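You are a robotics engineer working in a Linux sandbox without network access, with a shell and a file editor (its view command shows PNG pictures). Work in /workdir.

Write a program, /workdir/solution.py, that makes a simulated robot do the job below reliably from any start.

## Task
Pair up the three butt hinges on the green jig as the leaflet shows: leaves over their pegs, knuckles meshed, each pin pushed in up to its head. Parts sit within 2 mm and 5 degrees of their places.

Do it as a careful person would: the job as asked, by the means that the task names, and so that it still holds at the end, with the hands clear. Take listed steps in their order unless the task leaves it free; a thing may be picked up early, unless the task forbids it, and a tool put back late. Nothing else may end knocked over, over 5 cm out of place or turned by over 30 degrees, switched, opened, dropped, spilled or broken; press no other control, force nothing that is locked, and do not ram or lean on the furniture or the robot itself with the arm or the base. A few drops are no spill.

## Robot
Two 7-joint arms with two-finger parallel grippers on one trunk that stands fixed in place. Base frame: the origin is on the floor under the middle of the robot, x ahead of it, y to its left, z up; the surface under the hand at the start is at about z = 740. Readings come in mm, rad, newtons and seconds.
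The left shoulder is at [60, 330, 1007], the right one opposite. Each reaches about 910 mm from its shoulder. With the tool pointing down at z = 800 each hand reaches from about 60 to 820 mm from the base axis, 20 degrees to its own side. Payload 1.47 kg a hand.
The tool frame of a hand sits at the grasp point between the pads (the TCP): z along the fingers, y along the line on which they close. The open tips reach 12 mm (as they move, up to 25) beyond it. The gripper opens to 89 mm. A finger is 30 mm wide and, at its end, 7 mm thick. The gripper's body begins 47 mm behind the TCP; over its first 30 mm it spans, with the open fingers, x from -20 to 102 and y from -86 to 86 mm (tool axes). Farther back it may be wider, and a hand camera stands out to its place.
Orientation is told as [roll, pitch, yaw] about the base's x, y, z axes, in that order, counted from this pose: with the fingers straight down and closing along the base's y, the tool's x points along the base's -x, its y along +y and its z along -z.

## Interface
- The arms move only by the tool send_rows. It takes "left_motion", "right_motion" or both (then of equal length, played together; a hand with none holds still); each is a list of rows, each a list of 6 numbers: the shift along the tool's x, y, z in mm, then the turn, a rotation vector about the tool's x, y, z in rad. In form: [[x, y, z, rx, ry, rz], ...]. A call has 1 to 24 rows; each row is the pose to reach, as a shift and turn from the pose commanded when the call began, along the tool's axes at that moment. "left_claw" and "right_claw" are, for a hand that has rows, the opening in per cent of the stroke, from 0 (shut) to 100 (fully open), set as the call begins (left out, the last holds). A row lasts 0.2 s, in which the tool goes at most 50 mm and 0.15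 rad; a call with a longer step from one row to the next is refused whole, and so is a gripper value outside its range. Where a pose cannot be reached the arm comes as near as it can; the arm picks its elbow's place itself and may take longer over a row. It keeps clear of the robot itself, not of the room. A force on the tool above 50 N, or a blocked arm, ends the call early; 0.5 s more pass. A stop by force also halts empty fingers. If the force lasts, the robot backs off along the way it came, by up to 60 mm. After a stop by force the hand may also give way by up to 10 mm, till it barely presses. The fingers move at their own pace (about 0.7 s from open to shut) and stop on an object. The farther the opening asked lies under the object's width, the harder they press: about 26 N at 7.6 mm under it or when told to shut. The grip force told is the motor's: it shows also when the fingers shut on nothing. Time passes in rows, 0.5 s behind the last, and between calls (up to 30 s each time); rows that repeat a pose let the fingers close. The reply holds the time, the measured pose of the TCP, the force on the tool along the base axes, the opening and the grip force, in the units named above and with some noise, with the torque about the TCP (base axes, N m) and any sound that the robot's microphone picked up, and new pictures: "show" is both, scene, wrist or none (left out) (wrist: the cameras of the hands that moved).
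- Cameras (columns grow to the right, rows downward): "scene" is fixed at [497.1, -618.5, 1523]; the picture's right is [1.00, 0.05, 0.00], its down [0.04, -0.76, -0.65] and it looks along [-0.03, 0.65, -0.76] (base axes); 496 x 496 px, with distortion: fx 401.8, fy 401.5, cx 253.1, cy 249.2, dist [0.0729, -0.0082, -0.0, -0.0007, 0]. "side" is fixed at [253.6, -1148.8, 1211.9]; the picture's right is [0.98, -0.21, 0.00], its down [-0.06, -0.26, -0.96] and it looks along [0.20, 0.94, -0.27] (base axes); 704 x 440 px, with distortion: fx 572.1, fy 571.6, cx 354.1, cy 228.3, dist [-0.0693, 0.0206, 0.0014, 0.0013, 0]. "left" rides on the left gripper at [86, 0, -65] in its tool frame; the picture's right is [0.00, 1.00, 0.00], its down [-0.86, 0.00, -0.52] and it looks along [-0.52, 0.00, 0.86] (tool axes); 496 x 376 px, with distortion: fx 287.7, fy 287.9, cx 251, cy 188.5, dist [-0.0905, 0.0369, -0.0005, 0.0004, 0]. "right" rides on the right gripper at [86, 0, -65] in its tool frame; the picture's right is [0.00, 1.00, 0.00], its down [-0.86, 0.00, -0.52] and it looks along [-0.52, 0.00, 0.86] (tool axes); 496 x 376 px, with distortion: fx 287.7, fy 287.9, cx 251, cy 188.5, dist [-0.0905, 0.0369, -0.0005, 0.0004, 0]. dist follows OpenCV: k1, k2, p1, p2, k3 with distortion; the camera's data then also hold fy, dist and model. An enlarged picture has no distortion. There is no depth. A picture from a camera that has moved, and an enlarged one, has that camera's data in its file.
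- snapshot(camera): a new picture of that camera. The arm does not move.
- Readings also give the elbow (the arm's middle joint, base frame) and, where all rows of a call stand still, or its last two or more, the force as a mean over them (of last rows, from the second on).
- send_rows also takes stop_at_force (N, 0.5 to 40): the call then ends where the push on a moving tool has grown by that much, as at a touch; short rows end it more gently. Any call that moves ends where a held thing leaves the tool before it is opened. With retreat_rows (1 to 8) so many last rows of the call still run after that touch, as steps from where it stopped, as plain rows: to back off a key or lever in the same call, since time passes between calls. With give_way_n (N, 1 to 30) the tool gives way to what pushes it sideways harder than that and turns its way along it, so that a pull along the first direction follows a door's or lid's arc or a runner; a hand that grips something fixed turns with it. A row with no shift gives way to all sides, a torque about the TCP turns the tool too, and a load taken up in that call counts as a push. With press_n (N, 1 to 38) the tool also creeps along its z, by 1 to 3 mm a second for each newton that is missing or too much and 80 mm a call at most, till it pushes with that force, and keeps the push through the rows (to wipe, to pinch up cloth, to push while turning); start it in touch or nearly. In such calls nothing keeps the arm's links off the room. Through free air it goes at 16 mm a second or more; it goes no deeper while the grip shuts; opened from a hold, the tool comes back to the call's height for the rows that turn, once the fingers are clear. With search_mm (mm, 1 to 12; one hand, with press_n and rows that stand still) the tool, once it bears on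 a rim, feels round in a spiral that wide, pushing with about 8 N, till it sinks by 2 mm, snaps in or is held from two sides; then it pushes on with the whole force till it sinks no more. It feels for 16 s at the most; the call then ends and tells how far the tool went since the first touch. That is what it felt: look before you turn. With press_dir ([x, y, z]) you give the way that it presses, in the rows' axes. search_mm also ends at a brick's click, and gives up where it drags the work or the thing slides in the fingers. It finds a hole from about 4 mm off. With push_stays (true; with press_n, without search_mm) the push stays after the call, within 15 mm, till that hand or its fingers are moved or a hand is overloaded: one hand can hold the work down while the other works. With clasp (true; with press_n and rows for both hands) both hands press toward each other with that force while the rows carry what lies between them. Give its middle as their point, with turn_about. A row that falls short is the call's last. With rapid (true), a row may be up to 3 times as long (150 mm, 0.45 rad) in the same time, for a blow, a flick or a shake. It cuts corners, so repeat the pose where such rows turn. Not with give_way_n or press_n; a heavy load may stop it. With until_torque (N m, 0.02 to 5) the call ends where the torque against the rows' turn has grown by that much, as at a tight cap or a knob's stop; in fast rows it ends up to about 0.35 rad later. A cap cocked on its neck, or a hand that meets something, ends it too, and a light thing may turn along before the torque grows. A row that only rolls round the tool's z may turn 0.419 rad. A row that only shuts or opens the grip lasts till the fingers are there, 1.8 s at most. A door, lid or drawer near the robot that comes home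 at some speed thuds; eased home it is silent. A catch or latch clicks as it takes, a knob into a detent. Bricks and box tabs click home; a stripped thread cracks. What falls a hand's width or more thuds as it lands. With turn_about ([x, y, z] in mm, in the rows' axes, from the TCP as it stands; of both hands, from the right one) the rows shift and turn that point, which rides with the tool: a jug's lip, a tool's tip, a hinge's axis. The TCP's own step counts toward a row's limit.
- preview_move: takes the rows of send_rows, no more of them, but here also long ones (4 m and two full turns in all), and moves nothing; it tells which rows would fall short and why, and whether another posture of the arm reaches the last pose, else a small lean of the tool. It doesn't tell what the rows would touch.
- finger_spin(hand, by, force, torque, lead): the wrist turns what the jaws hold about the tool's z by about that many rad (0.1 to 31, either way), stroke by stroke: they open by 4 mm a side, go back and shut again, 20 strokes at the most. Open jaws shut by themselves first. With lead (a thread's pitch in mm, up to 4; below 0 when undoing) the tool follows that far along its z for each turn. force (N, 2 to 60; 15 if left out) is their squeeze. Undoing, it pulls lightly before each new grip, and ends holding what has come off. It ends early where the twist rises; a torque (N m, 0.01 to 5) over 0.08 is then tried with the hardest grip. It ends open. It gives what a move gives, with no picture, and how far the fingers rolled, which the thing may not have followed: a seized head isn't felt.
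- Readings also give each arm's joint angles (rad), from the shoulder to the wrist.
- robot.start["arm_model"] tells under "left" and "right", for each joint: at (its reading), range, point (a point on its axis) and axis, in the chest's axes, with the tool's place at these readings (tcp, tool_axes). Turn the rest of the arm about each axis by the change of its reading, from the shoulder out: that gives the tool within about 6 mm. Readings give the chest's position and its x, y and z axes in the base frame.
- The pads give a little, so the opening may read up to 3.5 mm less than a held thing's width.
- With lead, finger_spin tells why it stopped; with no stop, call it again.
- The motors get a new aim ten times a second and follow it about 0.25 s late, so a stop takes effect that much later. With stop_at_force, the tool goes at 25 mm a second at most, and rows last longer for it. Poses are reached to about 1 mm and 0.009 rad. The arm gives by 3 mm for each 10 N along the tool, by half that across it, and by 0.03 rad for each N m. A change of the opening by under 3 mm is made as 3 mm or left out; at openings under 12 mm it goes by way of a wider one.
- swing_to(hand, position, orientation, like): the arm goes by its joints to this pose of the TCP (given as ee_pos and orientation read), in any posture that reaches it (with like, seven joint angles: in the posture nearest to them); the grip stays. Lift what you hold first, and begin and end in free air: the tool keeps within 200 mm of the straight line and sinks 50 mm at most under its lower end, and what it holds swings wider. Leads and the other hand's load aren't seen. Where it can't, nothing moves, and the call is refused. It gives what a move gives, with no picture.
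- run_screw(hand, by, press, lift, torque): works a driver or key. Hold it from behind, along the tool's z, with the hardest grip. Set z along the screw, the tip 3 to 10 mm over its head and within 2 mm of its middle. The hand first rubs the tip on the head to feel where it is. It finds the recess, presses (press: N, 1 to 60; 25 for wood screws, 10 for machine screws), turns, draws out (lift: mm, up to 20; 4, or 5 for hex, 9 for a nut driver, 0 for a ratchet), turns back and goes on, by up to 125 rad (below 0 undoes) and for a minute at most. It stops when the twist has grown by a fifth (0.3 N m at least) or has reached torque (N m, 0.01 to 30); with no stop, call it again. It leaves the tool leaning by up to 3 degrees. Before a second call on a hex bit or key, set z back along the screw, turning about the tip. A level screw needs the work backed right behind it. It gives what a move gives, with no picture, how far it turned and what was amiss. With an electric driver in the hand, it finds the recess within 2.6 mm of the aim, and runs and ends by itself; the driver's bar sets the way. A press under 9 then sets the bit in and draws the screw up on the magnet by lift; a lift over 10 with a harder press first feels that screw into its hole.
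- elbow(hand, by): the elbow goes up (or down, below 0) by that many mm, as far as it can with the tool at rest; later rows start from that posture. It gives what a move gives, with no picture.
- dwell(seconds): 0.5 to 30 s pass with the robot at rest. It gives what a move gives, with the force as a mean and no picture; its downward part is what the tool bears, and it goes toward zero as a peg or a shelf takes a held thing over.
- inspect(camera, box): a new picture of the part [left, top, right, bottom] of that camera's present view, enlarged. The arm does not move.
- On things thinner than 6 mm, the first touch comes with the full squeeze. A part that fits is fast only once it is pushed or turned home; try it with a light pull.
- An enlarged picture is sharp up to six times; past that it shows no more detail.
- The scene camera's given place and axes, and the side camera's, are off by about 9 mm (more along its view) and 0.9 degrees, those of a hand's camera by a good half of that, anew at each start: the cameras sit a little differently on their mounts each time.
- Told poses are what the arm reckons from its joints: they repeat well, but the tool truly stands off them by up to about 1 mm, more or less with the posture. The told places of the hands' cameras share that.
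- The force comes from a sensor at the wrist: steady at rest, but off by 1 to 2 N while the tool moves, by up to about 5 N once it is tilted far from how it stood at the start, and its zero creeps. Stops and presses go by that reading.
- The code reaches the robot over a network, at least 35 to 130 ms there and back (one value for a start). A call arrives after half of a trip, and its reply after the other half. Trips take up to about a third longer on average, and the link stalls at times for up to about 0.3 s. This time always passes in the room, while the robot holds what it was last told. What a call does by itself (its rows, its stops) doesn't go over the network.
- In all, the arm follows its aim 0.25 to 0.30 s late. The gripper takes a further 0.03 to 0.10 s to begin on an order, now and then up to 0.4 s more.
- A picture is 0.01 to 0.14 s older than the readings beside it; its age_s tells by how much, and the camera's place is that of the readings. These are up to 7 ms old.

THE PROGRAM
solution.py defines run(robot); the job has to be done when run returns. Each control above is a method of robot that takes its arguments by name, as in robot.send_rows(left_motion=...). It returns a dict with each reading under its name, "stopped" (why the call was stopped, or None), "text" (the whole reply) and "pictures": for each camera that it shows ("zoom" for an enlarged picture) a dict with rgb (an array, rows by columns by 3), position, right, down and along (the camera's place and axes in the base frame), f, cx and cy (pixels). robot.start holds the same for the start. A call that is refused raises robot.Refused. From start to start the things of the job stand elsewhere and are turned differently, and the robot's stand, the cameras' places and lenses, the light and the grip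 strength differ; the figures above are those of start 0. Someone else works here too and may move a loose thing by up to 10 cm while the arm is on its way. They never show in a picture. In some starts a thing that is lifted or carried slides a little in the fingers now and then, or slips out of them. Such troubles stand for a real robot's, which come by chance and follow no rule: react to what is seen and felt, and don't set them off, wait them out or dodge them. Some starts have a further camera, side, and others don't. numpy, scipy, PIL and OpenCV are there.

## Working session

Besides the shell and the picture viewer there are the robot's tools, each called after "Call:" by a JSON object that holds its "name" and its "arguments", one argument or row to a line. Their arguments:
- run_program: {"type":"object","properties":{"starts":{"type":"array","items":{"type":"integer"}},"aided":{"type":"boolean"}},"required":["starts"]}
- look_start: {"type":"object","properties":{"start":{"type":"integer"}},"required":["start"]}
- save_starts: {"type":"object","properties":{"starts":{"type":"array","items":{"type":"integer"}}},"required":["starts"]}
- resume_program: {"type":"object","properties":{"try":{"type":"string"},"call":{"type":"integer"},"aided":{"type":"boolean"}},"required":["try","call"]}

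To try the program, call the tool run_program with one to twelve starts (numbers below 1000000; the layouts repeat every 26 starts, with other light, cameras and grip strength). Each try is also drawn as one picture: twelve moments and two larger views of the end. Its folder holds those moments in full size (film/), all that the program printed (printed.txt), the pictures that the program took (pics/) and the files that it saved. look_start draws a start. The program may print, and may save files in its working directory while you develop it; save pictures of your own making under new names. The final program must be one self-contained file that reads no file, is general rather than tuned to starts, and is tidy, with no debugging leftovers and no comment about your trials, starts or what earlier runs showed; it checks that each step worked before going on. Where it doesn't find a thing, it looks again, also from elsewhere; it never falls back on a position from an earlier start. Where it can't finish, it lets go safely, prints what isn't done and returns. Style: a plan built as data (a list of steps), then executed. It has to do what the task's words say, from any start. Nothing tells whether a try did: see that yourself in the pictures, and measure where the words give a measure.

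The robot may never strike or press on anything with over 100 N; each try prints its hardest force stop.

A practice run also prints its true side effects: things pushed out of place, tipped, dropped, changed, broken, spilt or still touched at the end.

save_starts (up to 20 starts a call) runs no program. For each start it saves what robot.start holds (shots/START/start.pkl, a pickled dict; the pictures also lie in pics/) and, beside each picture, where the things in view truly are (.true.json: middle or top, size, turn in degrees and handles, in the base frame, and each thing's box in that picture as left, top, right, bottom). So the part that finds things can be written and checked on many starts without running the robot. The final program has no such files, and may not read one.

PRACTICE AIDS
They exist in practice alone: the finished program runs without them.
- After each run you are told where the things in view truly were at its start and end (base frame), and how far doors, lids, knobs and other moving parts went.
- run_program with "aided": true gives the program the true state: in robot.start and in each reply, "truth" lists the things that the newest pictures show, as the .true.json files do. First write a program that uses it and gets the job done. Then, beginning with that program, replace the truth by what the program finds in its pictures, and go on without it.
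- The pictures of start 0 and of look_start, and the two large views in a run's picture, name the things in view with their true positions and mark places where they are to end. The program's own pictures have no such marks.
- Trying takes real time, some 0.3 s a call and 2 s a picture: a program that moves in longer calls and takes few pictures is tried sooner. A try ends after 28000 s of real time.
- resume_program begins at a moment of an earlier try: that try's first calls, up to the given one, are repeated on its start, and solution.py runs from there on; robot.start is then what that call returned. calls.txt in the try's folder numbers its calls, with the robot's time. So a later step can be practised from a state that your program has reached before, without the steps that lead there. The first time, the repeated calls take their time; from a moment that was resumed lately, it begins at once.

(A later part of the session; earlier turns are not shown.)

```bash
cd /workdir && cat src/e_motion.py src/f_grips.py
```

```text
# ---------------------------------------------------------------- one arm with its hand and camera

class Setback(Exception):
    """A step did not work and has to be tried anew."""


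TOOL_AT_ZERO = np.diag([-1.0, 1.0, -1.0])
MOST_ROWS = 24


class Arm:
    """Moves one arm and takes its pictures. Poses are those that its camera's told place implies."""

    def __init__(self, robot, name, side):
        self.robot, self.name, self.side = robot, name, side
        self.kinematics = Kinematics(robot.start["arm_model"][name], np.array(robot.start["chest position"]))
        self.mount = np.eye(4)      # from the camera's told place to its true one
        self.bias = np.eye(4)       # from the tool's reading to its pose
        self.wood = None            # the bench's colour in its camera
        self.jig = None             # the jig's pose as this arm sees it
        self.note(robot.start)

    def note(self, reply):
        self.reading = frame(reply[self.name + "_ee_pos"])
        self.reading[:3, :3] = Rotation.from_euler("xyz", reply[self.name + "_orientation"]).as_matrix() @ TOOL_AT_ZERO
        self.gap = reply[self.name + "_finger_gap"]
        self.stopped = reply.get("stopped")

    @property
    def pose(self):
        return self.reading @ self.bias

    def look(self):
        view = View(self.robot.snapshot(camera=self.name)["pictures"][self.name], self.gap, self.mount)
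        self.bias = inv(self.reading) @ view.told @ inv(CAMERA)
        return view

    def look_closer(self):
        """The middle of the camera's view, enlarged."""
        rows, columns = self.robot.start["pictures"][self.name]["rgb"].shape[:2]
        box = [columns // 4, rows // 4, 3 * columns // 4, 3 * rows // 4]
        return View(self.robot.inspect(camera=self.name, box=box)["pictures"]["zoom"], self.gap, self.mount)

    def send(self, poses, gap=None, force=None):
        call = {self.name + "_motion": [six(inv(self.reading) @ pose @ inv(self.bias)).tolist() for pose in poses]}
        if gap is not None:
            call[self.name + "_claw"] = float(np.clip(100 * gap / STROKE, 0, 100))
        if force is not None:
            call["stop_at_force"] = force
        self.note(self.robot.send_rows(**call))
        return not self.stopped and norm((self.pose - poses[-1])[:3, 3]) < 8

    def move(self, *poses, step=40, settle=2, gap=None, force=None):
        """Go straight through the poses, `step` mm a row; with `force`, up to a touch. Tells whether it got there."""
        path = []
        for start, end in zip((self.pose,) + poses, poses):
            leg = six(inv(start) @ end)
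            count = math.ceil(max(norm(leg[:3]) / step, norm(leg[3:]) / 0.11, 1))
            path += [start @ frame(*np.split(leg * (i + 1) / count, 2)) for i in range(count)]
        path += path[-1:] * settle
        return all(self.send(path[first:first + MOST_ROWS], gap, force) for first in range(0, len(path), MOST_ROWS))

    def set_gap(self, gap):
        self.send([self.pose] * 3, gap)

    def swing(self, pose):
        """Go by the joints to a pose high up, taking the elbow-up posture; by rows if that is not possible."""
        reading, like = pose @ inv(self.bias), self.kinematics.posture(pose)
        if like is not None:
            orientation = Rotation.from_matrix(reading[:3, :3] @ TOOL_AT_ZERO).as_euler("xyz")
            try:
                return self.note(self.robot.swing_to(hand=self.name, position=reading[:3, 3].tolist(),
                                                     orientation=orientation.tolist(), like=like.tolist()))
            except self.robot.Refused:
                pass
        self.move(pose)

    def looking_at(self, spot, distance, lean=None, yaw=0.0):
        """The tool's pose that has a spot in the middle of the picture."""
        if lean is None:
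            lean = np.interp(norm((spot - self.kinematics.shoulder)[:2]), (300, 800), (0.25, 0.8))
        return shift(*spot) @ leaning(lean, yaw) @ shift(*-apply(CAMERA, (0, 0, distance)))


# ---------------------------------------------------------------- grips

LEFT_OUT = 10.0         # a pin is let go so far short of home


@dataclass
class Grip:
    pose: np.ndarray    # of the tool, in the part's frame
    width: float        # of the part between the pads
    spare: float        # how much wider the fingers open
    fitting: bool       # whether the part can be put in its place with it


def lowest_corner(corners):
    return corners[corners[:, 2].argmin()]


def leaf_grip(part, lean, roll, knuckle, spare):
    """Across the leaf, with one pad on a knuckle and the other, which `roll` lowers, on the plate's edge."""
    side, axes = part.side, leaning(lean, roll=-part.side * roll)
    across = -side * axes[:3, 1]
    low, high = KNUCKLE * across[2] - KNUCKLE, side * part.hinge.width * across[1]
    corners = apply(axes, hand_model(round(high - low)).corners)
    lowest = lowest_corner(corners[corners @ across < 0])
    x = -min(2.5 * (1 / math.tan(lean) - math.tan(lean)), 13) if side > 0 else 5.3 * math.tan(lean) - 18
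    x, z = x + 0.4 * part.hinge.length * knuckle - lowest[0], 2.8 - 10 * roll - lowest[2]
    y = ((low + high) / 2 - z * across[2]) / across[1]
    return Grip(shift(x, y, z) @ axes, high - low, spare, fitting=knuckle == 0)


def knuckle_grip(part, span, yaw):
    """On the two ends of one knuckle, with the fingers over the leaf's own plate."""
    width = span[1] - span[0]
    return Grip(shift(sum(span) / 2, 13 * part.side, PLATE + 1 + fingertip(width)) @ leaning(0, yaw), width, 6, fitting=False)


def head_grip(lean, depth, spare):
    """On a pin's head, from behind, the fingers' lowest corner `depth` under the axis."""
    axes = leaning(lean)
    lowest = lowest_corner(apply(axes, hand_model(round(2 * HEAD)).corners))
    x = -2.5 - min((depth + 0.3) / math.tan(lean), 22)
    return Grip(shift(x - lowest[0], 0, -depth - lowest[2]) @ axes, 2 * HEAD, spare, fitting=lean > 0.4)


def shank_grip(x, roll, spare):
    """On a pin's shank, from above."""
    return Grip(shift(x) @ leaning(0, roll=roll) @ shift(z=4 - fingertip(2 * SHANK)), 2 * SHANK, spare, fitting=False)


def nose_on_head(lean):
    """Not a grip but a touch: the shut fingers' foremost corner behind a pin's head."""
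    corners = apply(leaning(lean), hand_model(0).corners)
    x, _, z = corners[corners[:, 0].argmax()]
    return Grip(shift(-HEAD_LENGTH - x, 0, -z) @ leaning(lean), 0, 0, fitting=True)


@lru_cache(maxsize=None)
def grips(part):
    """The grips on a part, the better ones first."""
    if part.is_pin:
        leans = (0.75, 0.85, 0.65, 0.55, 0.45, 0.25, 0.1)
        return ([head_grip(lean, depth, spare) for spare, lean, depth in product((10, 5), leans, (8, 4.7))]
                + [shank_grip(x, roll, spare) for spare, roll, x in product((10, 5), (0, 0.3, -0.3), (25, 40, 55))])
    leans, knuckles = (0.45, 0.35, 0.55, 0.25, 0.65, 0.15, 0.75, 0.85), (0, 1, -1) if part.side > 0 else (0, 1)
    spans = sorted(part.hinge.knuckles(part.side), key=lambda span: abs(sum(span)))[:1 if part.side > 0 else 2]
    return ([leaf_grip(part, lean, roll, knuckle, spare)
             for knuckle, spare, roll, lean in product(knuckles, (10, 5), (0.14, 0.04), leans)]
            + [knuckle_grip(part, span, yaw) for span, yaw in product(spans, (math.pi / 2, -math.pi / 2))])


def drawn_up(pose, height):
    """The tool's pose raised in the plane of its fingers."""
    way = np.array([0, 0, 1]) - pose[2, 1] * pose[:3, 1]
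    return shift(*way * height / way[2]) @ pose


def upright(pose):
    """A pin's pose, rolled about its own axis until its y is level."""
    return pose @ turn(x=-math.atan2(pose[2, 1], pose[2, 2]))


# ---------------------------------------------------------------- what is known of the bench

class Bench:
    """Where things are, and where that leaves room for a hand."""

    def __init__(self):
        self.wall = math.inf    # y of the wall on the left
        self.lies = {}          # where each loose part was last seen
        self.racks = {}         # where each part lay on its rack
        self.handled = set()    # parts that may no longer lie as they came
        self.seated = set()

    def fixtures(self, jig):
        """(model, pose) of the jig and of what is in place on it."""
        return [(JIG, jig)] + [(part.model, jig @ part.seat) for part in PARTS if part in self.seated]

    def obstacles(self, jig, part):
        """(model, pose) of everything but the part; places that it has taken since are out of date."""
        lie = self.lies[part]
        at_home = part in self.racks and norm((self.racks[part] - lie)[:3, 3]) < 15
        loose = [(other.model, pose) for other, pose in self.lies.items() if other != part and other not in self.seated]
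        racks = [(other.rack, pose) for other, pose in self.racks.items()
                 if other == part or not (at_home and other.side == part.side)]
        return (self.fixtures(jig) + [(LEAFLET, jig)]
                + [thing for thing in loose + racks if self.apart(part.model, lie, [thing]) > -1.4])

    @staticmethod
    def apart(model, pose, things):
        """How near a model comes to the things; negative where it would overlap one."""
        return min((min(other.distance(model, inv(place) @ pose), model.distance(other, inv(pose) @ place))
                    for other, place in things
                    if norm(apply(place, other.middle) - apply(pose, model.middle)) < other.radius + model.radius + FAR),
                   default=FAR)

    def hand_fits(self, pose, grip, obstacles):
        """Whether the hand has room at this pose, with the fingers as wide as for the grip."""
        for model, margin in ((hand_model(round(grip.width + grip.spare)), 0.6), (PALM, 4)):
            if (apply(pose, model.corners)[:, 2].min() < BENCH_Z + margin
                    or self.apart(model, pose, obstacles) < margin):
                return False
        return True

    def room_for_arm(self, arm, pose):
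        """How far the arm's joints stay from the wall with the tool at this pose; zero if it is out of reach."""
        if not 200 < arm.kinematics.stretch(pose) < 625 or (angles := arm.kinematics.posture(pose)) is None:
            return 0.0
        return self.wall - arm.kinematics.forward(angles)[1][3:, 1].max()

    def choose(self, arm, part, options, lies):
        """The first of some grips for which the hand and the arm have room at each of the part's lies, or None."""
        obstacles, best = self.obstacles(arm.jig, part), (65.0, None)
        for grip in options:
            poses = [lie @ grip.pose for lie in lies]
            if all(self.hand_fits(pose, grip, obstacles) for pose in poses):
                room = min(self.room_for_arm(arm, pose) for pose in poses[:2])
                if room > 105:
                    return grip
                if room > best[0] + 3:
                    best = room, grip
        return best[1]

    def choose_grip(self, arm, part, fitting):
        """The best grip for picking the part up, and with `fitting` for putting it in place too; or None."""
        lies, seat = [self.lies[part]], arm.jig @ part.seat
        if fitting and part.is_pin:
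            lies += [seat @ shift(x=-x) for x in np.linspace(LEFT_OUT, part.hinge.length + 12, 4)]
        elif fitting:
            lies += [lifted(seat, self.release_height(part))]
        return self.choose(arm, part, [grip for grip in grips(part) if grip.fitting or not fitting], lies)

    def release_height(self, part):
        """A leaf is let go so far over its seat, to keep the finger off the leaf beside it."""
        return 3.0 if Part(part.hinge, -part.side) in self.seated else 0.3

    def clear_place(self, arm, part, grip, near):
        """A pose on the bare bench with room all round, facing ahead, not far from a point."""
        obstacles = self.obstacles(arm.jig, part)
        spots = sorted(product(range(420, 681, 20), range(-400, 401, 20)), key=lambda spot: norm(spot - near[:2]))
        for x, y in spots:
            pose = shift(x, y) @ part.flat
            if (all(self.apart(part.model, shift(x=back) @ pose, obstacles) > 25 for back in (0, -30))
                    and all(self.room_for_arm(arm, pose @ one.pose) > 150 for one in (grip, grips(part)[0]))):
                return pose
        raise Setback("there is no clear place on the bench")
```

```bash
cd /workdir && cat src/g_job.py
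```

```text
# ---------------------------------------------------------------- the job

CARRY_Z = 798.0         # a carried part's underside passes over everything at this height
CLEAR_Z = 835.0         # and the empty tool at this one
NUDGES = ((0, 0), (0.8, 0), (-0.8, 0), (0, 0.8), (0, -0.8))


@dataclass
class Load:
    part: Part
    grip: Grip
    pose: np.ndarray    # of the part, in the tool's frame


class Job:
    """The actions of the job. One arm works at a time while the other keeps out of its way."""

    def __init__(self, robot):
        self.arms = {1: Arm(robot, "left", 1), -1: Arm(robot, "right", -1)}
        self.bench = Bench()
        self.arm = None
        self.load = None
        self.surveys = 0

    # -- getting about

    def use(self, side):
        if self.arm is not self.arms[side]:
            self.park(self.arms[-side])
            self.arm = self.arms[side]

    def use_for(self, part, spot):
        """Take the arm of the part's own side, unless the spot lies too far over."""
        side = 1 if part.side > 0 else -1
        self.use(side if side * spot[1] > -200 else -side)

    def rise(self, arm):
        if arm.pose[2, 3] < CLEAR_Z - 2:
            arm.move(drawn_up(arm.pose, CLEAR_Z - arm.pose[2, 3]), step=12, settle=0)

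    def park(self, arm):
        self.rise(arm)
        if arm.pose[2, 3] < 900:
            arm.move(lifted(arm.pose, 900 - arm.pose[2, 3]), settle=0, gap=STROKE)
        arm.swing(shift(400, np.clip(arm.jig[1, 3] + arm.side * 340, -430, 430), 1060) @ leaning(0.3))

    def travel(self, pose, gap=STROKE):
        """Bring the empty hand to a pose above the things."""
        self.rise(self.arm)
        if self.arm.pose[2, 3] > 1030:
            self.arm.swing(lifted(pose, max(0, 900 - pose[2, 3])))
        return self.arm.move(pose, gap=gap)

    def look_at(self, spot, distance):
        self.travel(self.arm.looking_at(np.array([spot[0], min(spot[1], self.bench.wall - 130), 765]), distance))
        return self.arm.look()

    # -- getting to know the bench

    def find_jig(self):
        x, y = ((520, 230), (600, 170), (450, 300))[self.surveys % 3]
        self.surveys += 1
        found = []
        for arm in self.arms.values():
            arm.swing(shift(x, arm.side * y, 1090) @ leaning(0.54))
            view = arm.look()
            arm.wood = wood_colour(view)
            found.append(match_jig(view, arm.wood))
        score, jig = max(found, key=lambda match: match[0])
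        if score < 0.25:
            raise Setback("the jig is not to be seen")
        for arm in self.arms.values():
            arm.jig = jig

    def calibrate(self, side):
        """Find how the camera sits on the hand, from three pictures of the jig and the fingers."""
        self.use(side)
        arm, views = self.arm, []
        for yaw, lean, distance, aside, gap in ((0, 0.85, 290, 0, STROKE), (0.3, 0.6, 230, 60, STROKE),
                                                (-0.6, 0.7, 240, 40, 45)):
            self.travel(arm.looking_at(apply(arm.jig, (50, side * aside, 30)), distance, lean, side * yaw), gap)
            views.append(arm.look())
            if len(views) == 1:
                arm.jig = match_jig(views[0], arm.wood)[1]
        mount, jig = Unknown(arm.mount, 5, 0.012), Unknown(arm.jig, (15, 15, 0.5), (0.001, 0.001, 0.05))
        slips = [Unknown(np.eye(4), 0.6, 0.002) for _ in views]
        jigs = [Sighting(view, JIG, lambda view=view, slip=slip: inv(view.told @ slip.pose @ mount.pose) @ jig.pose)
                for view, slip in zip(views, slips)]
        hands = [Sighting(view, view.hand, lambda: inv(CAMERA @ mount.pose), sought=False) for view in views]
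        fit(jigs + hands, [mount, jig], (20, 16, 12, 10, 8, 6, 4, 3))
        for hand in hands[1:]:
            hand.sought = True
        fit(jigs + hands, [mount, jig] + slips, (4, 3, 2, 2))
        arm.mount, arm.jig = mount.pose, jig.pose
        if min(seen.support for seen in jigs) < 0.55:
            raise Setback("the jig is not clearly seen")

    def take_stock(self, side):
        """Note roughly where the parts of one side lie, and on the left where the wall stands."""
        self.use(side)
        self.travel(shift(520, np.clip(self.arm.jig[1, 3] + side * 260, -330, 330), 1070) @ leaning(0.54))
        view = self.arm.look()
        if side > 0:
            self.bench.wall = wall_beside(view, self.arm.wood, self.arm.jig)
        for part in PARTS:
            if (part.side > 0) == (side > 0):
                score, self.bench.lies[part] = match_part([view], self.arm.wood, part, part.racked)[0]
                if score > 0.2:
                    self.bench.racks[part] = self.bench.lies[part]

    # -- finding a loose part

    def screens(self, view):
        """What may hide a part in a picture."""
        return [view.sight_hand()] + [view.sight(model, lambda pose=pose: pose, sought=False)
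                                      for model, pose in self.bench.fixtures(self.arm.jig)]

    def recognise(self, part, views):
        """(quality, pose) of what looks most like the part in two pictures."""
        screens, best = [screen for view in views for screen in self.screens(view)], (0.0, None)
        lies = [(part.racked, True), (part.flat, True)] + [(lifted(part.flat, z), False) for z in (6, 16, 28, 42)]
        for rest, level in lies:
            for score, guess in match_part(views, self.arm.wood, part, rest, count=2, cells=300):
                if score < 0.25:
                    continue
                lie = Unknown(guess, (4, 4, 1 if level else 6), (0.005, 0.005, 0.06) if level else 0.15)
                seen = [view.sight(part.model, lambda: lie.pose) for view in views]
                fit(seen + screens, [lie], (5, 4, 3, 2, 2) if level else (8, 6, 5, 4, 3, 2, 2))
                quality = np.mean([one.support * min(1, 0.25 + one.shown) for one in seen]) + 0.04 * level
                if quality > best[0] and self.bench.apart(part.model, lie.pose, self.bench.fixtures(self.arm.jig)) > -2:
                    best = quality, upright(lie.pose) if part.is_pin else lie.pose
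            if best[0] > 0.8:
                break
        return best

    def examine(self, part, guess):
        """Look at a place from either side of the part's length; its pose if it is there, else None."""
        for _ in range(2):
            spot, across = part.middle(guess), turn(z=heading(guess))[:3, 1]
            self.use_for(part, spot)
            spot[1] = min(spot[1], self.bench.wall - 165)
            quality, pose = self.recognise(part, [self.look_at(spot + aside * across, 230) for aside in (35, -35)])
            if quality < 0.4 or (norm((part.middle(pose) - part.middle(guess))[:2]) < 50 and abs(across @ pose[:3, 0]) < 0.6):
                break
            guess = pose
        return pose if quality > 0.6 else None

    def guesses(self, part):
        """Where the part was last, then what looks like it round there, then anywhere on the bench."""
        yield self.bench.lies[part]
        last = part.middle(self.bench.lies[part])[:2]
        lookouts = product((450, 660), self.arm.jig[1, 3] + np.array([-400, -130, 130, 400]))
        for spot in [last] + sorted(lookouts, key=lambda spot: norm(spot - last)):
            self.use_for(part, spot)
            found = match_part([self.look_at(spot, 330)], self.arm.wood, part, lifted(part.flat, 14), count=3)
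            yield from (pose for score, pose in found if score > 0.25)

    def find(self, part):
        tried = []
        for guess in self.guesses(part):
            if all(norm((part.middle(guess) - spot)[:2]) > 20 for spot in tried[1:]):
                tried.append(part.middle(guess))
                if (pose := self.examine(part, guess)) is not None:
                    self.bench.lies[part] = pose
                    return
        raise Setback("it is not to be seen")

    # -- handling a part

    def load_pose(self):
        return self.arm.pose @ self.load.pose

    def carry(self, *poses, **options):
        """Move the held part through poses of its own. Tells whether it got there."""
        load = self.load
        arrived = self.arm.move(*[pose @ inv(load.pose) for pose in poses], **options)
        self.bench.lies[load.part] = self.load_pose()
        if self.arm.gap < load.grip.width - 5 or "left the tool" in (self.arm.stopped or ""):
            self.load = None
            self.arm.set_gap(load.grip.width + load.grip.spare)
            raise Setback("it slipped out of the fingers")
        return arrived

    def overhead(self, pose):
        """The held part's pose at the height of carrying."""
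        return lifted(pose, CARRY_Z - apply(pose, self.load.part.model.corners)[:, 2].min())

    def grasp(self, part, grip):
        """Take hold of a part whose pose is known, after a closer look at it."""
        arm, lie = self.arm, self.bench.lies[part]
        pose = lie @ grip.pose
        if not (self.travel(drawn_up(pose, max(45, CLEAR_Z - pose[2, 3])), grip.width + grip.spare)
                and arm.move(drawn_up(pose, 22), step=15)):
            raise Setback("the hand does not get there")
        view, closer = arm.look(), Unknown(lie, (2, 2, 1.2), (0.01, 0.01, 0.03))
        seen = view.sight(part.model, lambda: closer.pose)
        fit([seen] + self.screens(view), [closer], (6, 4, 3, 2, 2))
        if seen.support < 0.45:
            raise Setback("it is not where it was")
        lie = self.bench.lies[part] = closer.pose
        if not arm.move(lie @ grip.pose, step=3, force=5) and norm((arm.pose - lie @ grip.pose)[:3, 3]) > 2:
            raise Setback("the fingers met something")
        held = inv(arm.pose) @ lie
        arm.set_gap(0)
        if abs(arm.gap - grip.width) > 3:
            arm.set_gap(grip.width + grip.spare)
            raise Setback("the fingers missed it")
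        self.load = Load(part, grip, held)

    def release(self):
        self.arm.set_gap(self.arm.gap + self.load.grip.spare + 1)
        self.load = None
        self.arm.move(drawn_up(self.arm.pose, 18), step=6, settle=0)

    def pick_up(self, part):
        """Lift a part that was just found; the grip is a fitting one unless there is no such."""
        sides = (self.arm.side, -self.arm.side)
        for fitting, side in product((True, False), sides):
            if grip := self.bench.choose_grip(self.arms[side], part, fitting):
                self.use(side)
                self.grasp(part, grip)
                self.carry(lifted(self.load_pose(), 10), step=4, settle=0)
                self.carry(self.overhead(self.load_pose()), step=15, settle=0)
                return fitting
        raise Setback("there is no room to grip it")

    def put_down(self):
        """Lay the held part on a clear place of the bench."""
        part = self.load.part
        pose = self.bench.clear_place(self.arm, part, self.load.grip, self.load_pose()[:3, 3])
        self.carry(self.overhead(self.load_pose()), self.overhead(pose), lifted(pose, 20), step=25, settle=0)
        self.carry(lifted(pose, -1), step=2, force=4)
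        self.release()

    def fetch(self, part):
        """Have the part in a fitting grip, by way of the bench if need be; false if it turns out to be in place."""
        for _ in range(3):
            if self.load:
                self.put_down()
            self.find(part)
            if part not in self.bench.handled and abs(self.bench.lies[part][2, 3] - part.racked[2, 3]) < 3:
                self.bench.racks[part] = self.bench.lies[part]
            self.bench.handled.add(part)
            if in_place(part, six(inv(self.arm.jig @ part.seat) @ self.bench.lies[part])):
                return False
            if self.pick_up(part):
                return True
        raise Setback("there is no grip that would put it in place")

    # -- working at the jig

    def sight_jig(self, arm, view, without=None):
        """The jig's pose as an unknown, and the sightings of it and of the parts in place that tell it."""
        jig = Unknown(arm.jig, (1.5, 1.5, 1.0), (0.002, 0.002, 0.005))
        return jig, [view.sight_hand(), view.sight(JIG, lambda: jig.pose)] + [
            view.sight(part.model, lambda part=part: jig.pose @ part.seat)
            for part in PARTS if part in self.bench.seated and part != without]

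    def measure_load(self, helper):
        """See how the part sits in the fingers, where it may have slid, and where the jig is from here."""
        arm, load, view = self.arm, self.load, self.arm.look()
        jig, around = self.sight_jig(arm, view)
        jigs, cameras = [jig], [(view, load.part.model, lambda: view.from_tool)]
        if helper:
            beside = helper.look_closer()
            same_jig, more = self.sight_jig(helper, beside)
            jigs.append(same_jig)
            cameras.append((beside, load.part.centre_line,
                            lambda: inv(beside.camera) @ same_jig.pose @ inv(jig.pose) @ arm.pose))
            around += more + [Sighting(beside, model, cameras[1][2], sought=False) for model in (view.hand, PALM)]

        def sight_load(hold, sought=True):
            return [Sighting(one, model, lambda tool=tool: tool() @ hold.pose, sought) for one, model, tool in cameras]

        fit(around + sight_load(load, sought=False), jigs)
        hands, best = [one for one in around if not one.sought], (0.42, None)
        for slide in (0, -5, 5):
            hold = Unknown(load.pose @ shift(x=slide), (3, 1, 2), (0.03, 0.06, 0.02))
            seen = sight_load(hold)
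            fit(seen + hands, [hold])
            if (support := np.mean([one.support for one in seen])) > best[0] + 0.03:
                best = support, hold
        if (hold := best[1]) is None:
            raise Setback("it is not clearly seen in the fingers")
        fit(around + sight_load(hold), jigs + [hold], (3, 2))
        arm.jig = jig.pose
        load.pose = inv(arm.pose) @ upright(arm.pose @ hold.pose) if load.part.is_pin else hold.pose

    def line_up(self, offset, helper=None):
        """Bring the held part to an offset from its seat, by sight."""
        place = self.load.part.seat @ offset
        for attempt in range(5):
            self.measure_load(helper)
            error = six(inv(self.arm.jig @ place) @ self.load_pose())
            if norm(error[:3]) < 2 and norm(error[3:]) < 0.025:
                return
            self.carry(self.arm.jig @ place, step=10, settle=3)
        raise Setback("it does not line up")

    def off_seat(self):
        return six(inv(self.arm.jig @ self.load.part.seat) @ self.load_pose())

    def lower_leaf(self, part):
        self.carry(self.overhead(self.arm.jig @ part.seat), step=25)
        for x, y in NUDGES:
            self.line_up(shift(z=15))
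            seat = self.arm.jig @ part.seat @ shift(x, y)
            self.carry(lifted(seat, 13), lifted(seat, self.bench.release_height(part)), step=1.2, force=6)
            if self.off_seat()[2] < 5.5:
                return
            self.carry(lifted(self.load_pose(), 15 - self.off_seat()[2]), step=3)
        raise Setback("it does not go over its pegs")

    def enter_pin(self, part):
        """Slide the held pin into the knuckles as far as it goes lightly, lined up with the other hand's camera too."""
        helper, length = self.arms[-self.arm.side], part.hinge.length
        start = shift(-length - 12, 0, 0.5)
        self.carry(self.overhead(self.arm.jig @ part.seat @ start), step=25)
        helper.swing(helper.looking_at(apply(helper.jig @ part.seat, (-30, 0, 5)), 300, -0.25, helper.side * math.pi / 2))
        try:
            for y, z in NUDGES:
                self.line_up(start, helper)
                seat = self.arm.jig @ part.seat @ shift(0, 1.5 * y, 0.5 + 1.5 * z)
                if self.carry(seat @ shift(x=-length - 2), seat @ shift(x=9 - length), step=1.5, force=5, settle=0):
                    self.carry(self.arm.jig @ part.seat @ shift(-LEFT_OUT, 0, 0.5), step=3, force=5, settle=0)
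                if self.off_seat()[0] > -0.65 * length:
                    return
                self.carry(self.load_pose() @ shift(x=-12 - length - self.off_seat()[0]), step=4)
            raise Setback("it does not enter the knuckles")
        finally:
            self.park(helper)

    def push_home(self, part, out):
        """Push a pin that stands `out` from its seat with the shut fingers, until its head bears on the knuckle."""
        arm, seat = self.arm, self.arm.jig @ part.seat
        behind = seat @ shift(x=-out - 7)
        nose = self.bench.choose(arm, part, map(nose_on_head, (0.45, 0.6, 0.75, 0.3, 0.15)), [behind, seat])
        if not nose:
            raise Setback("there is no room behind it")
        if not (self.travel(drawn_up(behind @ nose.pose, 45), 0) and arm.move(behind @ nose.pose, step=5, force=5)):
            raise Setback("the hand does not get behind it")
        if arm.move(seat @ shift(x=-max(3, out / 8)) @ nose.pose, step=4, force=14, settle=0):
            arm.move(seat @ shift(x=3) @ nose.pose, step=1.5, force=7)
        arm.move(shift(x=-8) @ arm.pose, step=4, settle=0)

    def seat_offset(self, view, part):
        """How far a part is off its seat in a picture, or None if it is not seen there."""
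        jig, around = self.sight_jig(self.arm, view, without=part)
        fit(around + [view.sight(part.model, lambda: jig.pose @ part.seat, sought=False)], [jig])
        self.arm.jig = jig.pose
        for one in around:
            one.sought = False
        if not part.is_pin:
            lies, radii, best = [Unknown(part.seat, 2, 0.03)], (8, 6, 4, 3, 2, 2), (0.5, None)
        elif (reach := sticking_out(view, part, jig.pose @ part.seat)) > 8:
            lies = [Unknown(part.seat @ shift(x=HEAD_LENGTH - reach + x), (2, 0.4, 0.4), 0.004) for x in (-1, 0, 1, 2)]
            radii, best = (3, 2, 2), (0.25, None)
        else:
            return None
        for lie in lies:
            seen = view.sight(part.model, lambda: jig.pose @ lie.pose)
            fit(around + [seen], [lie], radii)
            if seen.support > best[0]:
                best = seen.support, six(inv(part.seat) @ lie.pose)
        return best[1]

    def look_at_station(self, hinge):
        return self.look_at(apply(self.arm.jig, (hinge.length / 2 - 20, hinge.station, 0)), 200)

    def check(self, view, parts):
        """Parts that a picture does not show in their places count as loose."""
        for part in parts:
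            offset = self.seat_offset(view, part)
            if offset is None or not in_place(part, offset):
                self.bench.seated.discard(part)
                raise Setback(f"the {part} is not in its place")
            self.bench.seated.add(part)
            self.bench.lies[part] = self.arm.jig @ part.seat

    def lay_leaf(self, part):
        if self.fetch(part):
            self.lower_leaf(part)
            self.release()
        beside = [leaf for leaf in part.hinge.leaves if leaf in self.bench.seated and leaf != part]
        self.check(self.look_at_station(part.hinge), beside + [part])

    def in_bore(self, part):
        """How far a pin that was left in the knuckles stands out from its seat; None if it is not there."""
        x, y, z = six(inv(self.arm.jig @ part.seat) @ self.bench.lies[part])[:3]
        if self.load or not (x > -part.hinge.length and math.hypot(y, z) < 5):
            return None
        view = self.look_at_station(part.hinge)
        self.check(view, part.hinge.leaves)
        offset = self.seat_offset(view, part)
        return None if offset is None else max(0, -offset[0])

    def insert_pin(self, part):
        if (out := self.in_bore(part)) is None:
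            if self.fetch(part):
                self.enter_pin(part)
                self.release()
            if (out := self.in_bore(part)) is None:
                raise Setback("it is not in the knuckles")
        self.push_home(part, out)
        self.inspect(part.hinge)

    def inspect(self, hinge):
        self.check(self.look_at_station(hinge), hinge.leaves + (Part(hinge, 0),))

    def let_go(self):
        """Put down whatever is held and take both hands away."""
        if self.load:
            try:
                self.put_down()
            except Setback:
                if self.load:
                    self.carry(lifted(self.load_pose(), -70), step=4, force=4)
                    self.release()
        if self.arm:
            self.park(self.arm)


def in_place(part, offset):
    """Whether an offset from the seat is within what the job allows, with something to spare."""
    if part.is_pin:
        return offset[0] > -1.2 and norm(offset[:3]) < 2.5 and norm(offset[4:]) < 0.06
    return norm(offset[:2]) < 1.5 and abs(offset[2]) < 2 and norm(offset[3:]) < 0.05
```

```bash
cd /workdir && cat src/h_plan.py src/z_dev.py mk.sh sm.sh off.py t6.py jl.py; ls runs
```

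```text
# ---------------------------------------------------------------- the plan

@dataclass(frozen=True)
class Step:
    title: str
    action: callable
    subjects: tuple = ()
    part: Part = None       # the step counts as done only while this part stays in place
    tries: int = 3


def hinge_steps(hinge):
    pin = Part(hinge, 0)
    return ([Step(f"lay the {leaf} over its pegs", Job.lay_leaf, (leaf,), leaf, 8) for leaf in hinge.leaves]
            + [Step(f"push the {pin} in up to its head", Job.insert_pin, (pin,), pin, 8)])


PLAN = ([Step("find the jig", Job.find_jig),
         Step("calibrate the right camera", Job.calibrate, (-1,)),
         Step("look over the parts on the right", Job.take_stock, (-1,)),
         Step("calibrate the left camera", Job.calibrate, (1,)),
         Step("look over the parts on the left", Job.take_stock, (1,))]
        + [step for hinge in HINGES for step in hinge_steps(hinge)]
        + [Step(f"inspect the {hinge.finish} hinge", Job.inspect, (hinge,)) for hinge in HINGES[:-1]])


def run(robot):
    job, done, tries = Job(robot), set(), Counter()

    def open_steps():
        return [step for step in PLAN if not (step.part in job.bench.seated if step.part else step in done)]

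    while (steps := open_steps()) and tries[steps[0]] < steps[0].tries:
        step = steps[0]
        tries[step] += 1
        try:
            step.action(job, *step.subjects)
            done.add(step)
        except (Setback, robot.Refused) as setback:
            print(f"Could not {step.title}: {setback}.")
    job.let_go()
    print("Not done: " + "; ".join(step.title for step in steps) if steps else "All three hinges are paired up.")


# ======== development logging
import pickle, traceback, sys, os, time
np.set_printoptions(precision=2,suppress=True,linewidth=200)
LOG=open('dev.txt','w'); N=[0]; CALL=[0]; TRUTH={}; PICS=[]; LAST={}; JOB=[None]; PEND=[]; JOINTS=[]
def log(*a): print(*a,file=LOG,flush=True)
def fmt(v): return '['+' '.join(f'{x:.1f}' for x in v[:3])+'|'+' '.join(f'{1000*x:.0f}' for x in v[3:])+']'
def pfmt(p): return '('+' '.join(f'{x:.0f}' for x in p[:3,3])+f' h{math.degrees(heading(p)):.0f} p{math.degrees(math.asin(p[2,0])):.0f} r{math.degrees(math.atan2(p[2,1],p[2,2])):.0f})'
def caller(skip=('carry','travel','look_at')):
    f=sys._getframe(2)
    while f and (not isinstance(f.f_locals.get('self'),Job) or f.f_code.co_name in skip or f.f_code.co_name.startswith('<')): f=f.f_back
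    return f.f_code.co_name if f else '?'
def draw(sightings,scale=2):
    ims={}
    for s in sightings:
        if not s.sought: continue
        im=ims.setdefault(id(s.view),cv2.resize(s.view.image[...,::-1].astype('uint8'),None,fx=scale,fy=scale,interpolation=cv2.INTER_CUBIC))
        keep=s.support,s.shown; r=s.measure(sightings,2); s.support,s.shown=keep
        if not r: continue
        for q,o in zip(s.view.pixels(apply(s.place(),s.model.points[r[0]])),r[2]):
            x,y=np.round((q+.5)*scale-.5).astype(int); im[y:y+2,x:x+2]=(0,255,0) if abs(o)<.9 else (0,0,255)
    return list(ims.values())
_fit=fit
def fit(sightings,unknowns,*a,**k):
    r=_fit(sightings,unknowns,*a,**k); N[0]+=1; c=caller()
    sup=' '.join(f'{s.support:.2f}/{s.shown:.1f}' for s in sightings if s.sought and s.shown>.02)
    if c=='measure_load' and not a:
        if unknowns[0].spread[0]==3: PEND.append(np.mean([s.support for s in sightings if s.sought]))
        return r
    if c=='seat_offset' and unknowns[0].spread[0]==1.5: return r
    log(f'   f{N[0]}',c,' '.join(fmt(u.offset) for u in unknowns[:3]),pfmt(unknowns[0].pose) if c=='recognise' else '','sup',sup)
    cv2.imwrite(f'f{N[0]:03d}.jpg',np.hstack([i[:740] for i in draw(sightings)[-2:]]) if c=='measure_load' else draw(sightings)[-1])
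    return r
_move=Arm.move
def move(self,*p,**k):
    r=_move(self,*p,**k); e=six(inv(p[-1])@self.pose); e[:3]=(self.pose-p[-1])[:3,3]
    if k.get('force') or not r: log(f'   c{CALL[0]}',caller(),self.name[0],self.pose[:3,3].round(1),'err',fmt(e),'F',LAST['r'][self.name+'_force'],'gap',self.gap,(self.stopped or '')[:90], '' if r else 'SHORT')
    if not r and not self.stopped: log('   TEXT',' | '.join(l for l in LAST['r']['text'].split('\n') if not l.startswith(('left_','right_','chest','time')))[:200],LAST['r'][self.name+'_joint angles'])
    return r
Arm.move=move
def wrap(cls,name,before=None,after=None):
    f=getattr(cls,name)
    def g(self,*a,**k):
        if before: before(self,*a,**k)
        r=f(self,*a,**k)
        if after: after(r,self,*a,**k)
        return r
    setattr(cls,name,g)
def tname(p): return str(p).replace('pin','button-head pin')
def terr(part,pose):
    t=TRUTH.get(tname(part))
    return '' if t is None or pose is None else f"truth-est {(np.array(t['centre'])-part.middle(pose)).round(1)} yaw {(t['yaw']+(-90 if part.side>0 else 90)-math.degrees(heading(pose))+180)%360-180:.0f} tilt {t['tilt']}"
wrap(Arm,'set_gap',after=lambda r,s,g: log(f'   c{CALL[0]} gap',s.gap,'F',LAST['r'][s.name+'_force'],s.stopped or ''))
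wrap(Job,'recognise',after=lambda r,s,part,views: log(f'  RECOG c{CALL[0]} {part} q {r[0]:.2f}',r[1] is not None and pfmt(r[1]),terr(part,r[1])))
wrap(Job,'put_down',before=lambda s: log('  PUTDOWN',s.load.part))
def _ml0(s,h): PEND.clear(); LAST['hold']=s.load.pose
def _ml(r,s,h):
    d=six(inv(LAST['hold'])@s.load.pose)
    log(f'  HELD c{CALL[0]}',fmt(d),'sups',' '.join(f'{100*x:.0f}' for x in PEND),terr(s.load.part,s.load_pose()),'SLID' if norm(d[:3])>3 or norm(d[4:])>.04 else '')
wrap(Job,'measure_load',_ml0,_ml)
wrap(Job,'seat_offset',None,lambda r,s,v,part,*a: log(f'  SEAT c{CALL[0]} {part}',r is not None and fmt(r),terr(part,s.arm.jig@part.seat)))
def _cg(r,s,arm,part,fitting):
    log('  GRIP',arm.name,fitting,r and (f'#{[id(g) for g in grips(part)].index(id(r))} lean {math.asin(r.pose[0,2]):.2f} roll {r.pose[2,1]:.2f} spare {r.spare} room {s.room_for_arm(arm,s.lies[part]@r.pose):.0f}'))
wrap(Bench,'choose_grip',after=_cg)
def _step(step):
    def act(job,*a):
        JOB[0]=job; log('==',step.title,'call',CALL[0],'t',LAST.get('r',{}).get('time_s'))
        try: step.action(job,*a)
        except Exception as e:
            log('SETBACK',f'c{CALL[0]}',step.title,':',type(e).__name__,e); raise
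        if step.action is Job.take_stock:
            log('  wall',job.bench.wall,'jig',pfmt(job.arm.jig),'d',job.bench.wall-job.arm.jig[1,3])
            for p,l in job.bench.lies.items():
                if (p.side>0)==(a[0]>0): log('  STOCK',p,p in job.bench.racks,terr(p,l))
    return Step(step.title,act,step.subjects,step.part,step.tries)
PLAN=[_step(s) for s in PLAN]
class Spy:
    def __init__(s,r): s._r=r; s.start=r.start; s.Refused=r.Refused
    def __getattr__(s,n):
        f=getattr(s._r,n)
        def g(**k):
            try: r=f(**k)
            except s.Refused as e:
                log('   REFUSED',n,str(e)[:200]); raise
            CALL[0]+=1
            if 'time_s' in r and 'left_force' in r: LAST['r']=r
            if 'left_joint angles' in r: JOINTS.append((CALL[0],n,caller(()),r['left_joint angles'],r['right_joint angles'],r['left_elbow'],r['right_elbow'],r['left_ee_pos'],r['right_ee_pos'],r.get('stopped')))
            job=JOB[0]; held=tname(job.load.part) if job and job.load else None
            for t in r.get('truth') or []:
                key=t['name']+('L' if t['name']=='parts board' and t['centre'][1]>0 else ''); o=TRUTH.get(key); TRUTH[key]=t
                if o and key!=held and any(w in key for w in ('leaf','pin','board')) and (norm(np.subtract(o['centre'],t['centre']))>3.5 or abs((o['yaw']-t['yaw']+180)%360-180)>3):
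                    log('   TRUTH c%d'%CALL[0],key,o['centre'],o['yaw'],'->',t['centre'],t['yaw'],'tilt',t['tilt'])
            if held in TRUTH and caller(())!='release' and 'left_force' in r and r.get('truth') and any(t['name']==held for t in r['truth']):
                a=job.arm; P=frame(r[a.name+'_ee_pos']); P[:3,:3]=Rotation.from_euler('xyz',r[a.name+'_orientation']).as_matrix()@TOOL_AT_ZERO
                t=TRUTH[held]; c=apply(inv(P),t['centre']); o=LAST.get('inhand')
                if o and o[0] is job.load and norm(c-o[1])>2.6: log('   SLIDE c%d'%CALL[0],caller(()),held,(P[:3,:3]@(c-o[1])).round(1),'tilt',o[2],'->',t['tilt'],'at',t['centre'],'gap',r[a.name+'_finger_gap'])
                LAST['inhand']=job.load,c,t['tilt']
            if r.get('stopped') and 'force' not in r['stopped'] and 'push' not in r['stopped']: log('   STOP c%d'%CALL[0],n,r['stopped'][:150])
            snd=[l for l in r.get('text','').split('\n') if 'sound' in l.lower() or 'heard' in l.lower()]
            if snd: log('   SOUND',snd)
            if n in('snapshot','inspect'):
                a=job and job.arms[1 if k['camera']=='left' else -1]
                PICS.append(dict(call=CALL[0],who=caller(),pic=r['pictures'].get('zoom') or r['pictures'][k['camera']],truth=r.get('truth'),side=a.side,gap=a.gap,mount=a.mount,wood=a.wood,jig=a.jig,pose=a.pose,
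                    seated=[PARTS.index(p) for p in job.bench.seated],lies={PARTS.index(p):l for p,l in job.bench.lies.items()},load=job.load and (PARTS.index(job.load.part),job.load.pose)))
            return r
        return g
_run=run
def run(robot):
    t0=time.process_time()
    try: _run(Spy(robot))
    except Exception: log(traceback.format_exc()); print('EXC',traceback.format_exc()[-300:])
    log('END calls',CALL[0],'t',LAST['r']['time_s'],'cpu',round(time.process_time()-t0))
    job=JOB[0]
    if TRUTH: log('FINAL',' '.join(f"{norm(np.array(TRUTH[tname(p)]['centre'])-p.middle(job.arm.jig@p.seat)):.1f}" for p in PARTS if tname(p) in TRUTH))
    pickle.dump((JOINTS,robot.start['arm_model'],robot.start['chest position'],job.bench.wall),open('joints.pkl','wb'))
    pickle.dump(PICS,open('pics.pkl','wb'))
#!/bin/bash
cd /workdir; cat src/[a-h]_*.py > core.py; cat core.py "$@" > solution.py
#!/bin/bash
# short summary of runs
cd /workdir; for d in "$@"; do for r in runs/${d}*; do echo "# $r"; grep -h "SETBACK\|SLID\|SHORT\|STOP\|TRUTH\|REFUSED\|SOUND\|PUTDOWN\|^END\|^FINAL\|Error" $r/dev.txt | cut -c1-${W:-190} | head -${N:-25}; done; done
import pickle,glob,time
from core import *
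import core
from dbg import draw,tname
from mont import mont
np.set_printoptions(precision=2,suppress=True,linewidth=200)
class R: start=pickle.load(open('shots/0/start.pkl','rb'))
def fmt(v): return 'None' if v is None else '['+' '.join(f'{x:.1f}' for x in v[:3])+'|'+' '.join(f'{1000*x:.0f}' for x in v[3:])+']'
def load(run): return pickle.load(open(f'runs/{run}/pics.pkl','rb'))
def state(p):
    job=Job(R); a=job.arm=job.arms[p['side']]
    a.mount,a.wood,a.jig,a.gap=p['mount'],p['wood'],p['jig'],p['gap']; a.reading=p['pose']
    job.bench.seated={PARTS[i] for i in p['seated']}; job.bench.lies={PARTS[i]:l for i,l in p['lies'].items()}
    view=View(p['pic'],p['gap'],p['mount']); a.look=lambda:view
    if p['load']: part=PARTS[p['load'][0]]; job.load=Load(part,grips(part)[0],p['load'][1])
    return job,view
def truth(p,part):
    return next((t for t in p['truth'] or [] if t['name']==tname(part)),None)
FITS=[]
_fit=core.fit
def fit(s,u,*a,**k):
    r=_fit(s,u,*a,**k); FITS.append((s,u)); return r
core.fit=fit
from jl import *
for run in sys.argv[1:]:
    print('#',run); prev={}
    for c,n,who,i,q,e,t,room,stop in rows(run):
        bad=(i==0 and room<165) or abs(q[2])>.8 or abs(q[4])>1.45 and q[5]<0 or 'block' in (stop or '')
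        if bad and c-prev.get(i,-99)>12 or 'block' in (stop or ''): print(c,'LR'[i],n[:5],who[:10].ljust(10),q,'elb',e.astype(int),'tcp',t.astype(int),f'room {room:.0f}',(stop or '')[:30]); prev[i]=c
import pickle,sys,numpy as np
from core import *
np.set_printoptions(precision=2,suppress=True,linewidth=200,floatmode='fixed',sign=' ')
def rows(run):
    J,model,chest,wall=pickle.load(open(f'runs/{run}/joints.pkl','rb'))
    K=[Kinematics(model[n],np.array(chest)) for n in('left','right')]
    last=[None,None]
    for c,n,who,*r,stop in J:
        for i in(0,1):
            q=np.array(r[i])
            if last[i] is None or abs(q-last[i]).max()>.03:
                pts=K[i].forward(q)[1]; last[i]=q
                yield c,n,who,i,q,np.array(r[2+i]),np.array(r[4+i]),wall-pts[2:,1].max(),stop
if __name__=='__main__':
    run,side,a,b=sys.argv[1],int(sys.argv[2]),int(sys.argv[3]),int(sys.argv[4])
    for c,n,who,i,q,e,t,room,stop in rows(run):
        if i==side and a<=c<=b: print(c,n[:5],who[:10].ljust(10),q,'elb',e.astype(int),'tcp',t.astype(int),f'room {room:.0f}',(stop or '')[:50])
002_start3
003_start4
004_start0
005_start0
006_start0
007_start0
008_start0
008_start1
008_start2
008_start3
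008_start5
008_start8
009_start0
009_start3
010_start0
011_start0
012_start0
012_start1
012_start2
012_start4
013_start4
014_start3
014_start4
014_start5
014_start8
015_start8
016_start8
017_start0
017_start1
017_start4
017_start5
017_start8
018_start5
019_start0
019_start1
019_start2
019_start4
019_start6
019_start7
020_start1
021_start1
022_start1
023_start0
023_start2
023_start6
023_start7
```

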